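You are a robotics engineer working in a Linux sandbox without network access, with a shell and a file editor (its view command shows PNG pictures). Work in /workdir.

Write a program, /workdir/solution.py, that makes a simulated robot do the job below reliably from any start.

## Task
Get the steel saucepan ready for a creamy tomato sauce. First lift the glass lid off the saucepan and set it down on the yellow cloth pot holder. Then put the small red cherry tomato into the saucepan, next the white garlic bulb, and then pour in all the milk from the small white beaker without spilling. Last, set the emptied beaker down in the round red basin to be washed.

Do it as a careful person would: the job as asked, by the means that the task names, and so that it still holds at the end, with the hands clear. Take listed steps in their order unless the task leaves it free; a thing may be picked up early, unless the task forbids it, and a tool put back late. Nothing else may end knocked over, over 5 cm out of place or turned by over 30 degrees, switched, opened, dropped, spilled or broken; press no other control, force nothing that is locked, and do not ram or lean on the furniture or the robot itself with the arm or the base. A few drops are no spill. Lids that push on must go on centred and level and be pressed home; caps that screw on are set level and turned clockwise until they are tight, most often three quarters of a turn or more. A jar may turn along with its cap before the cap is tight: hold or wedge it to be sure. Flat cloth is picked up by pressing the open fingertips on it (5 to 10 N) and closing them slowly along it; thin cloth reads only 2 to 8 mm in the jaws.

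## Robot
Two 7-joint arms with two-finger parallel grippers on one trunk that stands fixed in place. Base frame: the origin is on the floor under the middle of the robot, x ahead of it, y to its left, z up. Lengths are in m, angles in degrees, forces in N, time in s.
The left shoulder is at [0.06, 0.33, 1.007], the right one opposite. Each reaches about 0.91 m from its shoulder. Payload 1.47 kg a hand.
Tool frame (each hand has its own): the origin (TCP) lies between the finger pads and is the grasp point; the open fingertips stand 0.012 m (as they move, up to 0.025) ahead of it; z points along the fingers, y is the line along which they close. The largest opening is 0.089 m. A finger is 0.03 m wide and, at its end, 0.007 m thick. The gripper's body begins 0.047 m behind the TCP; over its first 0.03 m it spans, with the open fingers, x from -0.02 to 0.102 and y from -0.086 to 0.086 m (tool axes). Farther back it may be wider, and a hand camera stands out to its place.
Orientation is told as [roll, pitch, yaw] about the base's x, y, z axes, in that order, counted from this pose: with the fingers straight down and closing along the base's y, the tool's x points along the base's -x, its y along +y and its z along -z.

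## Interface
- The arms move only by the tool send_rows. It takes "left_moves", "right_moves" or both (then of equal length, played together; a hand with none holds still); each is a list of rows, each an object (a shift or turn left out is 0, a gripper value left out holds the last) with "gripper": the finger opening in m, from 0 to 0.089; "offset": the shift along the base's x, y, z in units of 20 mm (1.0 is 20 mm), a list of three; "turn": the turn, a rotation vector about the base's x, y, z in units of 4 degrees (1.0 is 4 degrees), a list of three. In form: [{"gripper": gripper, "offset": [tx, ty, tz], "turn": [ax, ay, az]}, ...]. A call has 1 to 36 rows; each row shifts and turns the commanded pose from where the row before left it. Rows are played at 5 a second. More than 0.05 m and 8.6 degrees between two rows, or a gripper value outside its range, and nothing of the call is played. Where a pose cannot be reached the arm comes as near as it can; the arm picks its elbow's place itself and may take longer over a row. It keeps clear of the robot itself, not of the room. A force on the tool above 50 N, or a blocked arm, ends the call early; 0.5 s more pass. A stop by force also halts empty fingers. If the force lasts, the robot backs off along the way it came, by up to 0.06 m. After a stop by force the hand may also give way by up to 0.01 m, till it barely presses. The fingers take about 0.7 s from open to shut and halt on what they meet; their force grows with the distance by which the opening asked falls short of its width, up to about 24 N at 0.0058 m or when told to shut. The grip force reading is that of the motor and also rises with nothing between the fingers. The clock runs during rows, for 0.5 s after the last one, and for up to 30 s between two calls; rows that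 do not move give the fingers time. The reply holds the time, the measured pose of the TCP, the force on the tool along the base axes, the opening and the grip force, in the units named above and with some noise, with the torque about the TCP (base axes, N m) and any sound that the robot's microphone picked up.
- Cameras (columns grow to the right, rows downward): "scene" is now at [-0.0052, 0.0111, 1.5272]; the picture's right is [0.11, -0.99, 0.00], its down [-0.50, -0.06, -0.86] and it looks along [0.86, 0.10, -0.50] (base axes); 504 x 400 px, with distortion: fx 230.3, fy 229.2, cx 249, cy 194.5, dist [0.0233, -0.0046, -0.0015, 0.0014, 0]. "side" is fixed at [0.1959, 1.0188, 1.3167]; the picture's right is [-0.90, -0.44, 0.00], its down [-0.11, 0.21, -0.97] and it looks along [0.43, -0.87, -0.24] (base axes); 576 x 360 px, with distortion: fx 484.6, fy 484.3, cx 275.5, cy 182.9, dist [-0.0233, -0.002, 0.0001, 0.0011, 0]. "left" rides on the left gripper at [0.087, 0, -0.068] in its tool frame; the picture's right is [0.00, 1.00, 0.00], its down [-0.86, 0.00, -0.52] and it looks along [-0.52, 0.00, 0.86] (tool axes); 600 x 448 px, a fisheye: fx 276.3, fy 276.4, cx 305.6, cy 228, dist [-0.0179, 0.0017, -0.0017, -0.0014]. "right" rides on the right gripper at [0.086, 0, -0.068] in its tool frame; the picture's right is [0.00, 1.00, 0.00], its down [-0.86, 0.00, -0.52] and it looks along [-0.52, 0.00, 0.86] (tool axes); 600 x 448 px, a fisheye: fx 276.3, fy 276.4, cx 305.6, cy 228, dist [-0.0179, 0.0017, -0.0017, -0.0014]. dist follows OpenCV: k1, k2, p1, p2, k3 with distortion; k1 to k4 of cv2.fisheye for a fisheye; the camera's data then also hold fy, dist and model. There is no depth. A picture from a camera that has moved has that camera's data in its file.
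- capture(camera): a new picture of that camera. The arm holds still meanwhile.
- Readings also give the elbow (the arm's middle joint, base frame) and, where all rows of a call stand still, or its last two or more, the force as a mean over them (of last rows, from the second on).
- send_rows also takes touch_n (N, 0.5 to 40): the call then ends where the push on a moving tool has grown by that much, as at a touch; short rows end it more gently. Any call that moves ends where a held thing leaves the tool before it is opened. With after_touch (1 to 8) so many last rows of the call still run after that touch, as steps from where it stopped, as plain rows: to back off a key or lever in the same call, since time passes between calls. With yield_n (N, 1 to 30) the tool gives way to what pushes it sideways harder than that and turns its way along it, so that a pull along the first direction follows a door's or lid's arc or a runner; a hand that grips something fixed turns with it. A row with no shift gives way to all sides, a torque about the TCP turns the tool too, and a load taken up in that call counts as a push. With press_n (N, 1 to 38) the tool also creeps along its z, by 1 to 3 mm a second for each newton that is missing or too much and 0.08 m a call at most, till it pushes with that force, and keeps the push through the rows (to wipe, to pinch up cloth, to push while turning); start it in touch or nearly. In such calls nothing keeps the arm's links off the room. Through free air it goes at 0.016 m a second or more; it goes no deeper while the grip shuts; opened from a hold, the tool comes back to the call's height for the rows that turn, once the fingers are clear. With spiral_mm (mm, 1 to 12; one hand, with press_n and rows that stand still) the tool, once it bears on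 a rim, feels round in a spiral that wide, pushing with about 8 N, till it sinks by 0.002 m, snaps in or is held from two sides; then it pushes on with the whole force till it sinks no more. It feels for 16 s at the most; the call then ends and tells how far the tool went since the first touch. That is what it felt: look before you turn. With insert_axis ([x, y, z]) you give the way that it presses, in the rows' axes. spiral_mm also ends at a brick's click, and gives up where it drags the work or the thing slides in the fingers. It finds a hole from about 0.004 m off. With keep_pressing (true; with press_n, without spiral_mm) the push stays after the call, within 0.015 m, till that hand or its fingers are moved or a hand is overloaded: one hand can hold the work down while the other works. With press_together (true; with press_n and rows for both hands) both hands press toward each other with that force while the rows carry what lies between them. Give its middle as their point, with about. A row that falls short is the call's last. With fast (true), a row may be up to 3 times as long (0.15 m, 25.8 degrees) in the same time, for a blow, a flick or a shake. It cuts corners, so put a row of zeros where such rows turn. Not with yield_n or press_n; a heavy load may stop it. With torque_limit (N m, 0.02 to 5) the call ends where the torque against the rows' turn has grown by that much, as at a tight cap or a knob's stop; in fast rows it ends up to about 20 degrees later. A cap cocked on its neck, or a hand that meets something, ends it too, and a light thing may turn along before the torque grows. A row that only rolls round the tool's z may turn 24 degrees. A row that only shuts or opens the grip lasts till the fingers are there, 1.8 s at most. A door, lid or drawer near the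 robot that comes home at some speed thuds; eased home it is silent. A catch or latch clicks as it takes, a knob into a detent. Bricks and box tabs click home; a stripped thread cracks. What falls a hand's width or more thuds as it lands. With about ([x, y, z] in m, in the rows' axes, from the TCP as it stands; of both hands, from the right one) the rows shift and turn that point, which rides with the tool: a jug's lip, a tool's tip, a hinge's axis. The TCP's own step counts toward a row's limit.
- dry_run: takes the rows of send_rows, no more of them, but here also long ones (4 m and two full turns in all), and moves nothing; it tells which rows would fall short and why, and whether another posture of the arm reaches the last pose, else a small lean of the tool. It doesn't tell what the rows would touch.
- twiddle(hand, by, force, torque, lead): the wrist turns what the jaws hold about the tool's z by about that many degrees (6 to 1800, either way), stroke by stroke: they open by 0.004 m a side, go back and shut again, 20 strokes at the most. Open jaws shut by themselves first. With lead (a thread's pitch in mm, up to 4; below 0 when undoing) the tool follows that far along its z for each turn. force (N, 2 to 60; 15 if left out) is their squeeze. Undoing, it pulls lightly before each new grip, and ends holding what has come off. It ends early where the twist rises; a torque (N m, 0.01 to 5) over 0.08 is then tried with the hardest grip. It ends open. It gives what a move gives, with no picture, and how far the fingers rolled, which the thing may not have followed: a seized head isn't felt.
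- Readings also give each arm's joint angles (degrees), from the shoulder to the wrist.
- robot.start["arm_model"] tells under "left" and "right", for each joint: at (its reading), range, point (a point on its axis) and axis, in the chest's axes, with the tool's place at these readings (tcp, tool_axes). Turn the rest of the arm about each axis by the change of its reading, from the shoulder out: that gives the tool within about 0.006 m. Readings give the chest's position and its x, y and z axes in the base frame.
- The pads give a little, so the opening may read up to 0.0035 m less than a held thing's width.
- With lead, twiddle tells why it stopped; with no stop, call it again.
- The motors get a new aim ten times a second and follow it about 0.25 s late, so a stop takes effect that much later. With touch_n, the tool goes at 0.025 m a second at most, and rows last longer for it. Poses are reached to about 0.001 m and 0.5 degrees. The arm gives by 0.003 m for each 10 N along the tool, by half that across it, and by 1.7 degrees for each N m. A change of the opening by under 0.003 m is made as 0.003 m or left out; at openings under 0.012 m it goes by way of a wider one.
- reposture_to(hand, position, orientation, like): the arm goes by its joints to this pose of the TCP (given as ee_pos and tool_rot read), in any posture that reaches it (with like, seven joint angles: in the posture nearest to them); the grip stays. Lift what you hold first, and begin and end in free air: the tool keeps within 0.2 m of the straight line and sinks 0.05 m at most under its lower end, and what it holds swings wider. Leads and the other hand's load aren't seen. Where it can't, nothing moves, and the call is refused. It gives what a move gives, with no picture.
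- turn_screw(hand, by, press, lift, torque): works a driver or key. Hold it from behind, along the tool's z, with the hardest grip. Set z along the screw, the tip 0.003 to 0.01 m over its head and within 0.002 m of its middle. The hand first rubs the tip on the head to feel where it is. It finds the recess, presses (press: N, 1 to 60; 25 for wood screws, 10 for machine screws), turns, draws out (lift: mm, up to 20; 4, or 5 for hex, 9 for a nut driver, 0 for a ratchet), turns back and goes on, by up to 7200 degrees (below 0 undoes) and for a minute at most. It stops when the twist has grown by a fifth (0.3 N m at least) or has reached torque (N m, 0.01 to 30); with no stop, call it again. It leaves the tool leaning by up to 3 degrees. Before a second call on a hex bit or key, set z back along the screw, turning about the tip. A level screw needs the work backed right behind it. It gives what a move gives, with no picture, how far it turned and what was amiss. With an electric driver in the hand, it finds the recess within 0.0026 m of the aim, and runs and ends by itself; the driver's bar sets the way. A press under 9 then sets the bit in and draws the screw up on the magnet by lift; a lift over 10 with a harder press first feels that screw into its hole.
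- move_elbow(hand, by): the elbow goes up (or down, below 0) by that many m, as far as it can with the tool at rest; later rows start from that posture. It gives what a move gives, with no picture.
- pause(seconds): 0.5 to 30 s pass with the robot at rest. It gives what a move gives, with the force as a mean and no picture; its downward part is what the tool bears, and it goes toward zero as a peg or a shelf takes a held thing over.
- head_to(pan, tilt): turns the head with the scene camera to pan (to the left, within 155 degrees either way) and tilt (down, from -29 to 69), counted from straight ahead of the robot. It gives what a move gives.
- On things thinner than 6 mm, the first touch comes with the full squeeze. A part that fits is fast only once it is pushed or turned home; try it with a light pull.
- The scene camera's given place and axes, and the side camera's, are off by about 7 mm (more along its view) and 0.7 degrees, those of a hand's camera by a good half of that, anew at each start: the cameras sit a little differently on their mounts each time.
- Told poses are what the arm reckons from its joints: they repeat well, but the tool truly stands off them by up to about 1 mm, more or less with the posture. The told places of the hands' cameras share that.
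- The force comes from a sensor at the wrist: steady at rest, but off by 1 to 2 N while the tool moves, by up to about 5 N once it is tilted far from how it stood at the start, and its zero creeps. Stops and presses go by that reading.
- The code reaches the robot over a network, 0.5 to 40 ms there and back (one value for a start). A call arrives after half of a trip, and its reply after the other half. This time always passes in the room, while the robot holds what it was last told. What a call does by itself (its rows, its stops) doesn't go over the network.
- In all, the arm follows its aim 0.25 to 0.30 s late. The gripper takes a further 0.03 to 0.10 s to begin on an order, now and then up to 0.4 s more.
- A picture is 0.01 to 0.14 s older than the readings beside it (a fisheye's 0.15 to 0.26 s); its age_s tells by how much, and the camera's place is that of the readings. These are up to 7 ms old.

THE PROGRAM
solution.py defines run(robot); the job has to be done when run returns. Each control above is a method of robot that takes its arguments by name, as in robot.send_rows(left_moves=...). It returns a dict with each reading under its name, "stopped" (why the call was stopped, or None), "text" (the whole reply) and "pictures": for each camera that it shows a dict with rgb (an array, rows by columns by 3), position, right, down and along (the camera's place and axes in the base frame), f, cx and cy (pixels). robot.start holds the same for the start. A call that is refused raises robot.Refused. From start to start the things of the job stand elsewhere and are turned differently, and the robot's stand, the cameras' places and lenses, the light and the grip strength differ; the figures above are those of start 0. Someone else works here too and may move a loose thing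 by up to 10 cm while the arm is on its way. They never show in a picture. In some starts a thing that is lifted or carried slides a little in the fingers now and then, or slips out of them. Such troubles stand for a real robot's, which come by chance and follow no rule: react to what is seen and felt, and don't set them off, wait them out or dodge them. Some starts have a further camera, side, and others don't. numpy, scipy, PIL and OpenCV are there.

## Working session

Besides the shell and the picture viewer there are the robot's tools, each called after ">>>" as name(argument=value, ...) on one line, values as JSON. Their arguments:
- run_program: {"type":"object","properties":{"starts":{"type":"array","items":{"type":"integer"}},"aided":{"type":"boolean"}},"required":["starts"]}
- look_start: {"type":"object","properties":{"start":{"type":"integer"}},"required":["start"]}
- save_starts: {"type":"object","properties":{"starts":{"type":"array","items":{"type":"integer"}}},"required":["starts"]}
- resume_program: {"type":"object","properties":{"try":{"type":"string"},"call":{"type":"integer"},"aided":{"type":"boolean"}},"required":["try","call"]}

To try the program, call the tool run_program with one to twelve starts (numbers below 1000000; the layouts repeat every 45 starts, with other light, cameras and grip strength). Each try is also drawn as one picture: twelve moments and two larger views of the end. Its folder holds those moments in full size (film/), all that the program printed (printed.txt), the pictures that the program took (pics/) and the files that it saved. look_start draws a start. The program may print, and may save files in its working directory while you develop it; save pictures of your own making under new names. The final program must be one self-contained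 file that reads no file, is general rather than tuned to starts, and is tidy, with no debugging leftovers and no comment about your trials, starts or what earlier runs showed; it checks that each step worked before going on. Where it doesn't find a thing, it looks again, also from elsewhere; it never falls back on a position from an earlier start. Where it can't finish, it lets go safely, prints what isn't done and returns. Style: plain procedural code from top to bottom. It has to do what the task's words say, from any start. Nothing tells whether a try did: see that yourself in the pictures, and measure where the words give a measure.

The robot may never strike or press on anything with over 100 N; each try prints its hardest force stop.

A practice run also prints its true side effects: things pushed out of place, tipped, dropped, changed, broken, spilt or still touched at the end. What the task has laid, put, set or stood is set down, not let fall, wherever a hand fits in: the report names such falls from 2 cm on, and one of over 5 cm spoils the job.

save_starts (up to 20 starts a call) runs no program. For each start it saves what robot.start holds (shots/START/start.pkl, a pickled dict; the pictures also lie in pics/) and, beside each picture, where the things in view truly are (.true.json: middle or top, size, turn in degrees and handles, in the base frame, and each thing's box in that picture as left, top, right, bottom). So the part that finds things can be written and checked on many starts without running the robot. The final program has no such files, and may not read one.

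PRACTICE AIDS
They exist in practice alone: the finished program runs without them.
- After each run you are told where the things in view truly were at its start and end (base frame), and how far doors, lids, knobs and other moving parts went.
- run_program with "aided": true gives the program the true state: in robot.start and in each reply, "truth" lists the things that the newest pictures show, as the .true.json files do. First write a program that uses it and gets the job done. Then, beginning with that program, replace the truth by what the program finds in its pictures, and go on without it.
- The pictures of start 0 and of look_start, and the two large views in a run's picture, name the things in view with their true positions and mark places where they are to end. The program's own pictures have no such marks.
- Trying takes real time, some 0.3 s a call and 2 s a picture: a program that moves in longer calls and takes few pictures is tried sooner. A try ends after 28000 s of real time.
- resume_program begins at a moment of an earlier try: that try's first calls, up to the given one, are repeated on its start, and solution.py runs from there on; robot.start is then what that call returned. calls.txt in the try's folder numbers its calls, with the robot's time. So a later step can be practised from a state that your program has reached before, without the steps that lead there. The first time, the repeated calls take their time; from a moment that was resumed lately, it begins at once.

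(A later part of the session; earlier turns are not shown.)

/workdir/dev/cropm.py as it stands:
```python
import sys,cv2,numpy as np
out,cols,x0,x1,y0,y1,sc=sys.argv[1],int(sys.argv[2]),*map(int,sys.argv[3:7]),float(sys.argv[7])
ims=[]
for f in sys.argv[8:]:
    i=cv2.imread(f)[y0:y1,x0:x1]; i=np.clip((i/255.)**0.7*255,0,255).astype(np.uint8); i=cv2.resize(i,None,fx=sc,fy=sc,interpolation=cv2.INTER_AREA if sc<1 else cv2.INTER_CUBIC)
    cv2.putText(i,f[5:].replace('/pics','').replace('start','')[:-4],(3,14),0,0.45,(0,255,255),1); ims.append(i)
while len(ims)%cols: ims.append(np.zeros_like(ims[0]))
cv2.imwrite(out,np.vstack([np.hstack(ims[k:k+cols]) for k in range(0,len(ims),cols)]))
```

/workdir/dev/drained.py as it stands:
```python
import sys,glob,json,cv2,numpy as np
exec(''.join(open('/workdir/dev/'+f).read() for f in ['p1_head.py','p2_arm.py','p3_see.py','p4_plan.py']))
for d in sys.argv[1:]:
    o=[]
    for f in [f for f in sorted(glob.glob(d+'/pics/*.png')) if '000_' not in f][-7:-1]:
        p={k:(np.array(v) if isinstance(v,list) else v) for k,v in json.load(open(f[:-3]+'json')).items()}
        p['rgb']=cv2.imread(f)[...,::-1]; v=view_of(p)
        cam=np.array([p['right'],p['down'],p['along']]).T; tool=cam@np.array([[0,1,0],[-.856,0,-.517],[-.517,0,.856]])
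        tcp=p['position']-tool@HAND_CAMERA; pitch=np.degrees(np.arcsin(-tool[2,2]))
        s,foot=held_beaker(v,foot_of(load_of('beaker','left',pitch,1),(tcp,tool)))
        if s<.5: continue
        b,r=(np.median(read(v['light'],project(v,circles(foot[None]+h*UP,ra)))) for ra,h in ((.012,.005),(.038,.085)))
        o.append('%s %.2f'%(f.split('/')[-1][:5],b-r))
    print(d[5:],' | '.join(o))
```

>>> run_program(starts=[18027,18001,18003,18004,18007,18008,18009,18010,18012,18016,18017,18020])

```text
start 18027: the program ran to its end; ended at 270 s after 119 calls; force stops 0; side effects: none; picture: runs/032_start18027/film.png
truly, at the start (base frame, m): saucepan lid middle [0.637, -0.325, 1.015], turned -45.0 degrees; yellow pot holder middle [0.293, -0.723, 0.905], its own corners [[0.294, -0.834, 0.903], [0.295, -0.832, 0.909], [0.215, -0.652, 0.909], [0.211, -0.653, 0.903]], 58% lying open; cherry tomato middle [0.181, -0.608, 0.914], turned 106.0 degrees; saucepan middle [0.695, -0.266, 0.949], turned 45.0 degrees; garlic bulb middle [0.364, -0.404, 0.926], turned 76.0 degrees; milk jug middle [0.446, -0.36, 0.943], turned -45.0 degrees; enamel basin middle [0.502, -0.573, 0.936], turned -45.0 degrees; microwave start button middle [0.374, -0.643, 1.489], slid to -0.0 (shut 0.0, open 0.002); microwave door middle [0.575, -0.466, 1.591], turned to 0.0 degrees (shut 0.0, open 100.0)
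truly, at the end (base frame, m): saucepan lid middle [0.297, -0.72, 0.939], turned -104.0 degrees; yellow pot holder middle [0.293, -0.723, 0.905], its own corners [[0.294, -0.834, 0.903], [0.295, -0.833, 0.909], [0.215, -0.652, 0.909], [0.211, -0.653, 0.903]], 58% lying open; cherry tomato middle [0.696, -0.312, 0.919], turned -133.0 degrees; saucepan middle [0.695, -0.266, 0.949], turned 45.0 degrees; garlic bulb middle [0.617, -0.372, 0.931], turned 44.0 degrees; milk jug middle [0.518, -0.581, 0.947], turned -58.0 degrees; enamel basin middle [0.502, -0.573, 0.936], turned -45.0 degrees; cooker front left knob middle [-0.12, -0.757, 0.833], turned to 0.0 degrees (shut 0.0, open 160.0); cooker back left knob middle [-0.202, -0.839, 0.833], turned to 0.0 degrees (shut 0.0, open 160.0)
truly, parts that move: microwave start button slides from 0 (shut) to 2 (open) mm: -0 at the start, -0 to -0 on the way, -0 at the end; microwave door turns from 0 (shut) to 100 (open) degrees: 0 at the start, 0 to 0 on the way, 0 at the end; cooker front left knob turns from 0 (shut) to 160 (open) degrees: 0 at the start, 0 to 0 on the way, 0 at the end; cooker back left knob turns from 0 (shut) to 160 (open) degrees: 0 at the start, 0 to 0 on the way, 0 at the end; cooker gas cock turns from 0 (shut) to 90 (open) degrees: 90 at the start, 90 to 90 on the way, 90 at the end; right grocery cupboard door turns from 0 (shut) to 100 (open) degrees: 0 at the start, 0 to 0 on the way, 0 at the end

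start 18001: the program ran to its end; ended at 330 s after 141 calls; force stops 0; side effects: none; picture: runs/032_start18001/film.png
truly, at the start (base frame, m): saucepan lid middle [0.68, 0.27, 1.015], turned 0.0 degrees; yellow pot holder middle [0.719, -0.255, 0.905], its own corners [[0.797, -0.332, 0.903], [0.797, -0.331, 0.909], [0.612, -0.259, 0.909], [0.611, -0.263, 0.903]], 58% lying open; cherry tomato middle [0.55, -0.346, 0.914], turned -166.0 degrees; saucepan middle [0.68, 0.353, 0.949], turned 90.0 degrees; garlic bulb middle [0.563, -0.245, 0.926], turned -142.0 degrees; milk jug middle [0.546, 0.085, 0.943], turned -177.0 degrees; enamel basin middle [0.806, -0.002, 0.936], turned -13.0 degrees
truly, at the end (base frame, m): saucepan lid middle [0.722, -0.25, 0.939], turned 13.0 degrees; yellow pot holder middle [0.719, -0.255, 0.905], its own corners [[0.797, -0.332, 0.903], [0.797, -0.331, 0.909], [0.612, -0.259, 0.909], [0.611, -0.263, 0.903]], 58% lying open; cherry tomato middle [0.643, 0.233, 0.919], turned 131.0 degrees; saucepan middle [0.68, 0.353, 0.949], turned 90.0 degrees; garlic bulb middle [0.649, 0.297, 0.931], turned -100.0 degrees; milk jug middle [0.812, -0.013, 0.947], turned -155.0 degrees; enamel basin middle [0.806, -0.002, 0.936], turned -13.0 degrees; cooker back left knob middle [0.45, -0.686, 0.833], turned to 0.0 degrees (shut 0.0, open 160.0); cooker front left knob middle [0.45, -0.57, 0.833], turned to 0.0 degrees (shut 0.0, open 160.0)
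truly, parts that move: microwave start button slides from 0 (shut) to 2 (open) mm: -0 at the start, -0 to -0 on the way, -0 at the end; microwave stop button slides from 0 (shut) to 2 (open) mm: -0 at the start, -0 to -0 on the way, -0 at the end; cooker front left knob turns from 0 (shut) to 160 (open) degrees: 0 at the start, 0 to 0 on the way, 0 at the end; cooker back left knob turns from 0 (shut) to 160 (open) degrees: 0 at the start, 0 to 0 on the way, 0 at the end; microwave door turns from 0 (shut) to 100 (open) degrees: 0 at the start, 0 to 0 on the way, 0 at the end; cooker gas cock turns from 0 (shut) to 90 (open) degrees: 90 at the start, 90 to 90 on the way, 90 at the end; right grocery cupboard door turns from 0 (shut) to 100 (open) degrees: 0 at the start, 0 to 0 on the way, 0 at the end; bread bin lid turns from 0 (shut) to 78 (open) degrees: -0 at the start, -0 to -0 on the way, -0 at the end

start 18003: the program ran to its end; ended at 332 s after 141 calls; force stops 0; side effects: none; picture: runs/032_start18003/film.png
truly, at the start (base frame, m): saucepan lid middle [0.68, 0.27, 1.015], turned 0.0 degrees; yellow pot holder middle [0.719, -0.255, 0.905], its own corners [[0.797, -0.332, 0.903], [0.797, -0.331, 0.909], [0.612, -0.259, 0.909], [0.611, -0.263, 0.903]], 58% lying open; cherry tomato middle [0.544, -0.261, 0.914], turned 101.0 degrees; saucepan middle [0.68, 0.353, 0.949], turned 90.0 degrees; garlic bulb middle [0.54, -0.023, 0.926], turned 92.0 degrees; milk jug middle [0.538, 0.069, 0.943], turned -86.0 degrees; enamel basin middle [0.76, 0.0, 0.936], turned 0.0 degrees; microwave start button middle [0.72, -0.141, 1.489], slid to -0.0 (shut 0.0, open 0.002); microwave stop button middle [0.72, -0.097, 1.489], slid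 to -0.0 (shut 0.0, open 0.002)
truly, at the end (base frame, m): saucepan lid middle [0.717, -0.253, 0.939], turned 13.0 degrees; yellow pot holder middle [0.719, -0.255, 0.905], its own corners [[0.797, -0.332, 0.903], [0.797, -0.331, 0.909], [0.612, -0.259, 0.909], [0.611, -0.263, 0.903]], 58% lying open; cherry tomato middle [0.644, 0.293, 0.918], turned 75.0 degrees; saucepan middle [0.68, 0.353, 0.949], turned 90.0 degrees; garlic bulb middle [0.7, 0.285, 0.931], turned 175.0 degrees; milk jug middle [0.776, -0.007, 0.947], turned -83.0 degrees; enamel basin middle [0.76, 0.0, 0.936], turned 0.0 degrees; cooker back left knob middle [0.45, -0.686, 0.833], turned to 0.0 degrees (shut 0.0, open 160.0); cooker front left knob middle [0.45, -0.57, 0.833], turned to 0.0 degrees (shut 0.0, open 160.0)
truly, parts that move: microwave start button slides from 0 (shut) to 2 (open) mm: -0 at the start, -0 to -0 on the way, -0 at the end; microwave stop button slides from 0 (shut) to 2 (open) mm: -0 at the start, -0 to -0 on the way, -0 at the end; cooker front left knob turns from 0 (shut) to 160 (open) degrees: 0 at the start, 0 to 0 on the way, 0 at the end; cooker back left knob turns from 0 (shut) to 160 (open) degrees: 0 at the start, 0 to 0 on the way, 0 at the end; cooker back right knob turns from 0 (shut) to 160 (open) degrees: 0 at the start, 0 to 0 on the way, 0 at the end; cooker gas cock turns from 0 (shut) to 90 (open) degrees: 90 at the start, 90 to 90 on the way, 90 at the end; right grocery cupboard door turns from 0 (shut) to 100 (open) degrees: 0 at the start, 0 to 0 on the way, 0 at the end; bread bin lid turns from 0 (shut) to 78 (open) degrees: -0 at the start, -0 to -0 on the way, -0 at the end

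start 18004: the program ran to its end; ended at 318 s after 136 calls; force stops 0; side effects: none; picture: runs/032_start18004/film.png
truly, at the start (base frame, m): saucepan lid middle [0.68, 0.32, 1.015], turned 0.0 degrees; yellow pot holder middle [0.719, -0.205, 0.905], its own corners [[0.797, -0.282, 0.903], [0.797, -0.281, 0.909], [0.612, -0.209, 0.909], [0.611, -0.213, 0.903]], 58% lying open; cherry tomato middle [0.584, -0.257, 0.914], turned 20.0 degrees; saucepan middle [0.68, 0.403, 0.949], turned 90.0 degrees; garlic bulb middle [0.584, 0.059, 0.926], turned 174.0 degrees; milk jug middle [0.547, 0.168, 0.943], turned 101.0 degrees; enamel basin middle [0.777, 0.028, 0.936], turned 174.0 degrees
truly, at the end (base frame, m): saucepan lid middle [0.719, -0.203, 0.939], turned -58.0 degrees; yellow pot holder middle [0.719, -0.205, 0.905], its own corners [[0.797, -0.282, 0.903], [0.797, -0.281, 0.909], [0.612, -0.209, 0.909], [0.611, -0.213, 0.903]], 58% lying open; cherry tomato middle [0.736, 0.342, 0.919], turned -1.0 degrees; saucepan middle [0.68, 0.403, 0.949], turned 90.0 degrees; garlic bulb middle [0.702, 0.31, 0.931], turned -172.0 degrees; milk jug middle [0.788, 0.032, 0.947], turned 97.0 degrees; enamel basin middle [0.777, 0.028, 0.936], turned 174.0 degrees; cooker back left knob middle [0.45, -0.636, 0.833], turned to 0.0 degrees (shut 0.0, open 160.0); cooker back right knob middle [0.45, -0.753, 0.833], turned to 0.0 degrees (shut 0.0, open 160.0); cooker front left knob middle [0.45, -0.52, 0.833], turned to 0.0 degrees (shut 0.0, open 160.0)
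truly, parts that move: cooker front left knob turns from 0 (shut) to 160 (open) degrees: 0 at the start, 0 to 0 on the way, 0 at the end; cooker back left knob turns from 0 (shut) to 160 (open) degrees: 0 at the start, 0 to 0 on the way, 0 at the end; cooker back right knob turns from 0 (shut) to 160 (open) degrees: 0 at the start, 0 to 0 on the way, 0 at the end; cooker gas cock turns from 0 (shut) to 90 (open) degrees: 90 at the start, 90 to 90 on the way, 90 at the end; bread bin lid turns from 0 (shut) to 78 (open) degrees: -0 at the start, -0 to -0 on the way, -0 at the end; right grocery cupboard door turns from 0 (shut) to 100 (open) degrees: 0 at the start, 0 to 0 on the way, 0 at the end

start 18007: the program ran to its end; ended at 331 s after 139 calls; force stops 0; side effects: none; picture: runs/032_start18007/film.png
truly, at the start (base frame, m): saucepan lid middle [0.68, 0.22, 1.015], turned 0.0 degrees; yellow pot holder middle [0.719, -0.305, 0.905], its own corners [[0.797, -0.382, 0.903], [0.797, -0.381, 0.909], [0.612, -0.309, 0.909], [0.611, -0.313, 0.903]], 58% lying open; cherry tomato middle [0.567, -0.233, 0.914], turned 73.0 degrees; saucepan middle [0.68, 0.303, 0.949], turned 90.0 degrees; garlic bulb middle [0.549, -0.106, 0.926], turned -97.0 degrees; milk jug middle [0.55, 0.069, 0.943], turned -17.0 degrees; enamel basin middle [0.76, -0.05, 0.936], turned 0.0 degrees
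truly, at the end (base frame, m): saucepan lid middle [0.721, -0.303, 0.939], turned -29.0 degrees; yellow pot holder middle [0.719, -0.305, 0.905], its own corners [[0.797, -0.382, 0.903], [0.797, -0.381, 0.909], [0.612, -0.309, 0.909], [0.611, -0.313, 0.903]], 58% lying open; cherry tomato middle [0.667, 0.167, 0.919], turned -72.0 degrees; saucepan middle [0.68, 0.303, 0.949], turned 90.0 degrees; garlic bulb middle [0.684, 0.266, 0.931], turned -74.0 degrees; milk jug middle [0.773, -0.058, 0.947], turned -27.0 degrees; enamel basin middle [0.76, -0.05, 0.936], turned 0.0 degrees; cooker front left knob middle [0.45, -0.62, 0.833], turned to 0.0 degrees (shut 0.0, open 160.0); cooker back left knob middle [0.45, -0.736, 0.833], turned to 0.0 degrees (shut 0.0, open 160.0)
truly, parts that move: microwave start button slides from 0 (shut) to 2 (open) mm: -0 at the start, -0 to -0 on the way, -0 at the end; microwave stop button slides from 0 (shut) to 2 (open) mm: -0 at the start, -0 to -0 on the way, -0 at the end; cooker front left knob turns from 0 (shut) to 160 (open) degrees: 0 at the start, 0 to 0 on the way, 0 at the end; cooker back left knob turns from 0 (shut) to 160 (open) degrees: 0 at the start, 0 to 0 on the way, 0 at the end; bread bin lid turns from 0 (shut) to 78 (open) degrees: -0 at the start, -0 to -0 on the way, -0 at the end; microwave door turns from 0 (shut) to 100 (open) degrees: 0 at the start, 0 to 0 on the way, 0 at the end; cooker gas cock turns from 0 (shut) to 90 (open) degrees: 90 at the start, 90 to 90 on the way, 90 at the end

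start 18008: the program ran to its end; ended at 280 s after 115 calls; force stops 0; side effects: none; picture: runs/032_start18008/film.png
truly, at the start (base frame, m): saucepan lid middle [0.68, 0.27, 1.015], turned 0.0 degrees; yellow pot holder middle [0.719, -0.255, 0.905], its own corners [[0.797, -0.332, 0.903], [0.797, -0.331, 0.909], [0.612, -0.259, 0.909], [0.611, -0.263, 0.903]], 58% lying open; cherry tomato middle [0.549, -0.19, 0.914], turned 156.0 degrees; saucepan middle [0.68, 0.353, 0.949], turned 90.0 degrees; garlic bulb middle [0.554, 0.01, 0.926], turned 157.0 degrees; milk jug middle [0.57, 0.11, 0.943], turned 0.0 degrees; enamel basin middle [0.76, 0.0, 0.936], turned 0.0 degrees
truly, at the end (base frame, m): saucepan lid middle [0.72, -0.25, 0.939], turned 13.0 degrees; yellow pot holder middle [0.719, -0.255, 0.905], its own corners [[0.797, -0.332, 0.903], [0.797, -0.331, 0.909], [0.612, -0.259, 0.909], [0.611, -0.263, 0.903]], 58% lying open; cherry tomato middle [0.618, 0.273, 0.919], turned 103.0 degrees; saucepan middle [0.68, 0.353, 0.949], turned 90.0 degrees; garlic bulb middle [0.67, 0.287, 0.931], turned -121.0 degrees; milk jug middle [0.773, -0.008, 0.947], turned -10.0 degrees; enamel basin middle [0.76, 0.0, 0.936], turned 0.0 degrees; cooker back left knob middle [0.45, -0.686, 0.833], turned to 0.0 degrees (shut 0.0, open 160.0); cooker front left knob middle [0.45, -0.57, 0.833], turned to 0.0 degrees (shut 0.0, open 160.0)
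truly, parts that move: cooker front left knob turns from 0 (shut) to 160 (open) degrees: 0 at the start, 0 to 0 on the way, 0 at the end; cooker back left knob turns from 0 (shut) to 160 (open) degrees: 0 at the start, 0 to 0 on the way, 0 at the end; cooker back right knob turns from 0 (shut) to 160 (open) degrees: 0 at the start, 0 to 0 on the way, 0 at the end; cooker gas cock turns from 0 (shut) to 90 (open) degrees: 90 at the start, 90 to 90 on the way, 90 at the end; cooker front right knob turns from 0 (shut) to 160 (open) degrees: 0 at the start, 0 to 0 on the way, 0 at the end; bread bin lid turns from 0 (shut) to 78 (open) degrees: -0 at the start, -0 to -0 on the way, -0 at the end

start 18009: the program ran to its end; ended at 275 s after 119 calls; force stops 0; side effects: none; picture: runs/032_start18009/film.png
truly, at the start (base frame, m): saucepan lid middle [0.68, 0.22, 1.015], turned 0.0 degrees; yellow pot holder middle [0.719, -0.305, 0.905], its own corners [[0.797, -0.382, 0.903], [0.797, -0.381, 0.909], [0.612, -0.309, 0.909], [0.611, -0.313, 0.903]], 58% lying open; cherry tomato middle [0.591, -0.149, 0.914], turned 35.0 degrees; saucepan middle [0.68, 0.303, 0.949], turned 90.0 degrees; garlic bulb middle [0.548, -0.24, 0.926], turned 101.0 degrees; milk jug middle [0.56, 0.046, 0.943], turned 77.0 degrees; enamel basin middle [0.76, -0.05, 0.936], turned 0.0 degrees
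truly, at the end (base frame, m): saucepan lid middle [0.722, -0.3, 0.939], turned -50.0 degrees; yellow pot holder middle [0.719, -0.305, 0.905], its own corners [[0.797, -0.382, 0.903], [0.797, -0.381, 0.909], [0.612, -0.309, 0.909], [0.611, -0.313, 0.903]], 58% lying open; cherry tomato middle [0.691, 0.229, 0.918], turned 122.0 degrees; saucepan middle [0.68, 0.303, 0.949], turned 90.0 degrees; garlic bulb middle [0.732, 0.215, 0.931], turned 154.0 degrees; milk jug middle [0.773, -0.058, 0.947], turned 88.0 degrees; enamel basin middle [0.76, -0.05, 0.936], turned 0.0 degrees; cooker front left knob middle [0.45, -0.62, 0.833], turned to 0.0 degrees (shut 0.0, open 160.0); cooker back left knob middle [0.45, -0.736, 0.833], turned to 0.0 degrees (shut 0.0, open 160.0)
truly, parts that move: cooker front left knob turns from 0 (shut) to 160 (open) degrees: 0 at the start, 0 to 0 on the way, 0 at the end; cooker back left knob turns from 0 (shut) to 160 (open) degrees: 0 at the start, 0 to 0 on the way, 0 at the end; bread bin lid turns from 0 (shut) to 78 (open) degrees: -0 at the start, -0 to -0 on the way, -0 at the end; cooker gas cock turns from 0 (shut) to 90 (open) degrees: 90 at the start, 90 to 90 on the way, 90 at the end; cooker back right knob turns from 0 (shut) to 160 (open) degrees: 0 at the start, 0 to 0 on the way, 0 at the end; cooker front right knob turns from 0 (shut) to 160 (open) degrees: 0 at the start, 0 to 0 on the way, 0 at the end

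start 18010: the program ran to its end; ended at 295 s after 120 calls; force stops 0; side effects: none; picture: runs/032_start18010/film.png
truly, at the start (base frame, m): saucepan lid middle [0.68, 0.22, 1.015], turned 0.0 degrees; yellow pot holder middle [0.719, -0.305, 0.905], its own corners [[0.797, -0.382, 0.903], [0.797, -0.381, 0.909], [0.612, -0.309, 0.909], [0.611, -0.313, 0.903]], 58% lying open; cherry tomato middle [0.542, -0.248, 0.914], turned -65.0 degrees; saucepan middle [0.68, 0.303, 0.949], turned 90.0 degrees; garlic bulb middle [0.536, -0.104, 0.926], turned -12.0 degrees; milk jug middle [0.565, 0.011, 0.943], turned 177.0 degrees; enamel basin middle [0.795, -0.03, 0.936], turned 92.0 degrees
truly, at the end (base frame, m): saucepan lid middle [0.719, -0.296, 0.939], turned -29.0 degrees; yellow pot holder middle [0.719, -0.305, 0.905], its own corners [[0.797, -0.382, 0.903], [0.797, -0.38, 0.909], [0.612, -0.309, 0.909], [0.611, -0.313, 0.903]], 58% lying open; cherry tomato middle [0.657, 0.255, 0.918], turned -84.0 degrees; saucepan middle [0.68, 0.303, 0.949], turned 90.0 degrees; garlic bulb middle [0.631, 0.204, 0.931], turned 32.0 degrees; milk jug middle [0.809, -0.021, 0.947], turned 164.0 degrees; enamel basin middle [0.795, -0.03, 0.936], turned 92.0 degrees; cooker front left knob middle [0.45, -0.62, 0.833], turned to 0.0 degrees (shut 0.0, open 160.0); cooker back left knob middle [0.45, -0.736, 0.833], turned to 0.0 degrees (shut 0.0, open 160.0)
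truly, parts that move: cooker front left knob turns from 0 (shut) to 160 (open) degrees: 0 at the start, 0 to 0 on the way, 0 at the end; cooker back left knob turns from 0 (shut) to 160 (open) degrees: 0 at the start, 0 to 0 on the way, 0 at the end; bread bin lid turns from 0 (shut) to 78 (open) degrees: -0 at the start, -0 to -0 on the way, -0 at the end; cooker gas cock turns from 0 (shut) to 90 (open) degrees: 90 at the start, 90 to 90 on the way, 90 at the end; cooker back right knob turns from 0 (shut) to 160 (open) degrees: 0 at the start, 0 to 0 on the way, 0 at the end

start 18012: the program ran to its end; ended at 285 s after 115 calls; force stops 0; side effects: none; picture: runs/032_start18012/film.png
truly, at the start (base frame, m): saucepan lid middle [0.68, 0.27, 1.015], turned 0.0 degrees; yellow pot holder middle [0.719, -0.255, 0.905], its own corners [[0.797, -0.332, 0.903], [0.797, -0.331, 0.909], [0.612, -0.259, 0.909], [0.611, -0.263, 0.903]], 58% lying open; cherry tomato middle [0.582, -0.186, 0.914], turned -85.0 degrees; saucepan middle [0.68, 0.353, 0.949], turned 90.0 degrees; garlic bulb middle [0.61, -0.094, 0.926], turned 161.0 degrees; milk jug middle [0.544, 0.116, 0.943], turned 118.0 degrees; enamel basin middle [0.827, -0.004, 0.936], turned 95.0 degrees
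truly, at the end (base frame, m): saucepan lid middle [0.718, -0.25, 0.939], turned 14.0 degrees; yellow pot holder middle [0.719, -0.255, 0.905], its own corners [[0.797, -0.332, 0.903], [0.797, -0.331, 0.909], [0.612, -0.259, 0.909], [0.611, -0.263, 0.903]], 58% lying open; cherry tomato middle [0.744, 0.276, 0.918], turned -94.0 degrees; saucepan middle [0.68, 0.353, 0.949], turned 90.0 degrees; garlic bulb middle [0.638, 0.29, 0.921], turned -74.0 degrees; milk jug middle [0.828, -0.002, 0.947], turned 148.0 degrees; enamel basin middle [0.827, -0.004, 0.936], turned 95.0 degrees; cooker back left knob middle [0.45, -0.686, 0.833], turned to 0.0 degrees (shut 0.0, open 160.0); cooker front left knob middle [0.45, -0.57, 0.833], turned to 0.0 degrees (shut 0.0, open 160.0)
truly, parts that move: cooker front left knob turns from 0 (shut) to 160 (open) degrees: 0 at the start, 0 to 0 on the way, 0 at the end; cooker back left knob turns from 0 (shut) to 160 (open) degrees: 0 at the start, 0 to 0 on the way, 0 at the end; cooker back right knob turns from 0 (shut) to 160 (open) degrees: 0 at the start, 0 to 0 on the way, 0 at the end; cooker gas cock turns from 0 (shut) to 90 (open) degrees: 90 at the start, 90 to 90 on the way, 90 at the end; cooker front right knob turns from 0 (shut) to 160 (open) degrees: 0 at the start, 0 to 0 on the way, 0 at the end; bread bin lid turns from 0 (shut) to 78 (open) degrees: -0 at the start, -0 to -0 on the way, -0 at the end

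start 18016: the program ran to its end; ended at 319 s after 141 calls; force stops 0; side effects: none; picture: runs/032_start18016/film.png
truly, at the start (base frame, m): saucepan lid middle [0.68, 0.17, 1.015], turned 0.0 degrees; yellow pot holder middle [0.719, -0.355, 0.905], its own corners [[0.797, -0.432, 0.903], [0.797, -0.431, 0.909], [0.612, -0.359, 0.909], [0.611, -0.363, 0.903]], 58% lying open; cherry tomato middle [0.578, -0.27, 0.914], turned 4.0 degrees; saucepan middle [0.68, 0.253, 0.949], turned 90.0 degrees; garlic bulb middle [0.565, -0.092, 0.926], turned 135.0 degrees; milk jug middle [0.57, 0.01, 0.943], turned 0.0 degrees; enamel basin middle [0.762, -0.075, 0.936], turned 95.0 degrees
truly, at the end (base frame, m): saucepan lid middle [0.723, -0.349, 0.939], turned -31.0 degrees; yellow pot holder middle [0.719, -0.355, 0.905], its own corners [[0.797, -0.432, 0.903], [0.797, -0.431, 0.909], [0.612, -0.359, 0.909], [0.611, -0.363, 0.903]], 58% lying open; cherry tomato middle [0.729, 0.212, 0.919], turned 1.0 degrees; saucepan middle [0.68, 0.253, 0.949], turned 90.0 degrees; garlic bulb middle [0.708, 0.129, 0.931], turned -74.0 degrees; milk jug middle [0.78, -0.07, 0.947], turned -20.0 degrees; enamel basin middle [0.762, -0.075, 0.936], turned 95.0 degrees; cooker front left knob middle [0.45, -0.67, 0.833], turned to 0.0 degrees (shut 0.0, open 160.0); cooker back left knob middle [0.45, -0.786, 0.833], turned to 0.0 degrees (shut 0.0, open 160.0)
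truly, parts that move: microwave start button slides from 0 (shut) to 2 (open) mm: -0 at the start, -0 to -0 on the way, -0 at the end; microwave stop button slides from 0 (shut) to 2 (open) mm: -0 at the start, -0 to -0 on the way, -0 at the end; cooker front left knob turns from 0 (shut) to 160 (open) degrees: 0 at the start, 0 to 0 on the way, 0 at the end; cooker back left knob turns from 0 (shut) to 160 (open) degrees: 0 at the start, 0 to 0 on the way, 0 at the end; bread bin lid turns from 0 (shut) to 78 (open) degrees: -0 at the start, -0 to -0 on the way, -0 at the end; microwave door turns from 0 (shut) to 100 (open) degrees: 0 at the start, 0 to 0 on the way, 0 at the end; cooker gas cock turns from 0 (shut) to 90 (open) degrees: 90 at the start, 90 to 90 on the way, 90 at the end

start 18017: the program ran to its end; ended at 347 s after 147 calls; force stops 0; side effects: none; picture: runs/032_start18017/film.png
truly, at the start (base frame, m): saucepan lid middle [0.68, 0.22, 1.015], turned 0.0 degrees; yellow pot holder middle [0.719, -0.305, 0.905], its own corners [[0.797, -0.382, 0.903], [0.797, -0.381, 0.909], [0.612, -0.309, 0.909], [0.611, -0.313, 0.903]], 58% lying open; cherry tomato middle [0.577, -0.127, 0.914], turned 117.0 degrees; saucepan middle [0.68, 0.303, 0.949], turned 90.0 degrees; garlic bulb middle [0.554, -0.274, 0.926], turned 84.0 degrees; milk jug middle [0.567, 0.0, 0.943], turned -114.0 degrees; enamel basin middle [0.76, -0.05, 0.936], turned 0.0 degrees
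truly, at the end (base frame, m): saucepan lid middle [0.718, -0.298, 0.939], turned -51.0 degrees; yellow pot holder middle [0.719, -0.305, 0.905], its own corners [[0.797, -0.382, 0.903], [0.797, -0.38, 0.909], [0.612, -0.309, 0.909], [0.611, -0.313, 0.903]], 58% lying open; cherry tomato middle [0.714, 0.205, 0.918], turned 100.0 degrees; saucepan middle [0.68, 0.303, 0.949], turned 90.0 degrees; garlic bulb middle [0.669, 0.232, 0.931], turned 124.0 degrees; milk jug middle [0.776, -0.058, 0.947], turned -116.0 degrees; enamel basin middle [0.76, -0.05, 0.936], turned 0.0 degrees; cooker front left knob middle [0.45, -0.62, 0.833], turned to 0.0 degrees (shut 0.0, open 160.0); cooker back left knob middle [0.45, -0.736, 0.833], turned to 0.0 degrees (shut 0.0, open 160.0)
truly, parts that move: microwave stop button slides from 0 (shut) to 2 (open) mm: -0 at the start, -0 to -0 on the way, -0 at the end; cooker front left knob turns from 0 (shut) to 160 (open) degrees: 0 at the start, 0 to 0 on the way, 0 at the end; cooker back left knob turns from 0 (shut) to 160 (open) degrees: 0 at the start, 0 to 0 on the way, 0 at the end; bread bin lid turns from 0 (shut) to 78 (open) degrees: -0 at the start, -0 to -0 on the way, -0 at the end; microwave door turns from 0 (shut) to 100 (open) degrees: 0 at the start, 0 to 0 on the way, 0 at the end; cooker gas cock turns from 0 (shut) to 90 (open) degrees: 90 at the start, 90 to 90 on the way, 90 at the end; cooker back right knob turns from 0 (shut) to 160 (open) degrees: 0 at the start, 0 to 0 on the way, 0 at the end; cooker front right knob turns from 0 (shut) to 160 (open) degrees: 0 at the start, 0 to 0 on the way, 0 at the end

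start 18020: the program ran to its end; ended at 280 s after 123 calls; force stops 0; side effects: none; picture: runs/032_start18020/film.png
truly, at the start (base frame, m): saucepan lid middle [0.68, 0.17, 1.015], turned 0.0 degrees; yellow pot holder middle [0.719, -0.355, 0.905], its own corners [[0.797, -0.432, 0.903], [0.797, -0.431, 0.909], [0.612, -0.359, 0.909], [0.611, -0.363, 0.903]], 58% lying open; cherry tomato middle [0.583, -0.198, 0.914], turned -83.0 degrees; saucepan middle [0.68, 0.253, 0.949], turned 90.0 degrees; garlic bulb middle [0.574, -0.088, 0.926], turned 82.0 degrees; milk jug middle [0.57, 0.01, 0.943], turned 0.0 degrees; enamel basin middle [0.76, -0.1, 0.936], turned 0.0 degrees
truly, at the end (base frame, m): saucepan lid middle [0.722, -0.349, 0.939], turned -31.0 degrees; yellow pot holder middle [0.718, -0.355, 0.905], its own corners [[0.797, -0.432, 0.903], [0.797, -0.431, 0.909], [0.612, -0.359, 0.909], [0.61, -0.363, 0.903]], 58% lying open; cherry tomato middle [0.724, 0.171, 0.919], turned 120.0 degrees; saucepan middle [0.68, 0.253, 0.949], turned 90.0 degrees; garlic bulb middle [0.661, 0.159, 0.931], turned 118.0 degrees; milk jug middle [0.774, -0.097, 0.947], turned -15.0 degrees; enamel basin middle [0.76, -0.1, 0.936], turned 0.0 degrees; cooker front left knob middle [0.45, -0.67, 0.833], turned to 0.0 degrees (shut 0.0, open 160.0); cooker back left knob middle [0.45, -0.786, 0.833], turned to 0.0 degrees (shut 0.0, open 160.0)
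truly, parts that move: microwave start button slides from 0 (shut) to 2 (open) mm: -0 at the start, -0 to -0 on the way, -0 at the end; microwave stop button slides from 0 (shut) to 2 (open) mm: -0 at the start, -0 to -0 on the way, -0 at the end; cooker front left knob turns from 0 (shut) to 160 (open) degrees: 0 at the start, 0 to 0 on the way, 0 at the end; cooker back left knob turns from 0 (shut) to 160 (open) degrees: 0 at the start, 0 to 0 on the way, 0 at the end; bread bin lid turns from 0 (shut) to 78 (open) degrees: -0 at the start, -0 to -0 on the way, -0 at the end; microwave door turns from 0 (shut) to 100 (open) degrees: 0 at the start, 0 to 0 on the way, 0 at the end; cooker gas cock turns from 0 (shut) to 90 (open) degrees: 90 at the start, 90 to 90 on the way, 90 at the end
```

```bash
cd /workdir; python3 dev/drained.py runs/032_* 2>&1 | cut -c1-130; grep -H . runs/032_*/printed.txt; F=""; for d in runs/032_*; do F="$F $(ls $d/pics/*.png | grep -v 000_ | tail -3 | head -1)"; done; python3 dev/cropm.py /tmp/m1.png 4 60 540 90 448 1.0 $F; ls runs/032_start18012/film
```

```text
032_start18001 142_l -0.52 | 149_l -0.49 | 151_l -0.53 | 160_l -1.35 | 163_l -1.58
032_start18003 142_l -0.48 | 149_l -0.47 | 151_l -0.26 | 160_l -1.12 | 162_l -1.55
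032_start18004 135_l -0.46 | 142_l -0.46 | 144_l -0.27 | 153_l -1.15 | 155_l -1.66
032_start18007 138_l -0.48 | 144_l -0.48 | 147_l -0.49 | 155_l -1.44 | 158_l -1.51
032_start18008 113_l -0.45 | 119_l -0.44 | 122_l -0.20 | 131_l -1.16 | 133_l -1.60
032_start18009 118_l -0.49 | 124_l -0.45 | 127_l -0.48 | 135_l -1.32 | 138_l -1.51
032_start18010 116_l -0.51 | 123_l -0.50 | 126_l -0.52 | 134_l -1.46 | 137_l -1.68
032_start18012 112_l -0.53 | 119_l -0.53 | 122_l -0.23 | 130_l -1.38 | 133_l -1.68
032_start18016 141_r -0.38 | 148_r -0.45 | 150_r -0.47 | 159_r -1.44 | 161_r -1.58
032_start18017 149_l -0.50 | 156_l -0.52 | 158_l -0.51 | 167_l -1.46 | 169_l -1.53
032_start18020 122_r -0.28 | 129_r -0.29 | 131_r -0.28 | 140_r -1.12 | 142_r -1.32
032_start18027 116_r -0.48 | 123_r -0.47 | 125_r -0.24 | 134_r -1.18 | 136_r -1.52
00_0s.png
01_26s.png
02_40s.png
03_60s.png
04_81s.png
05_96s.png
06_111s.png
07_133s.png
08_161s.png
09_214s.png
10_244s.png
11_285s.png
```

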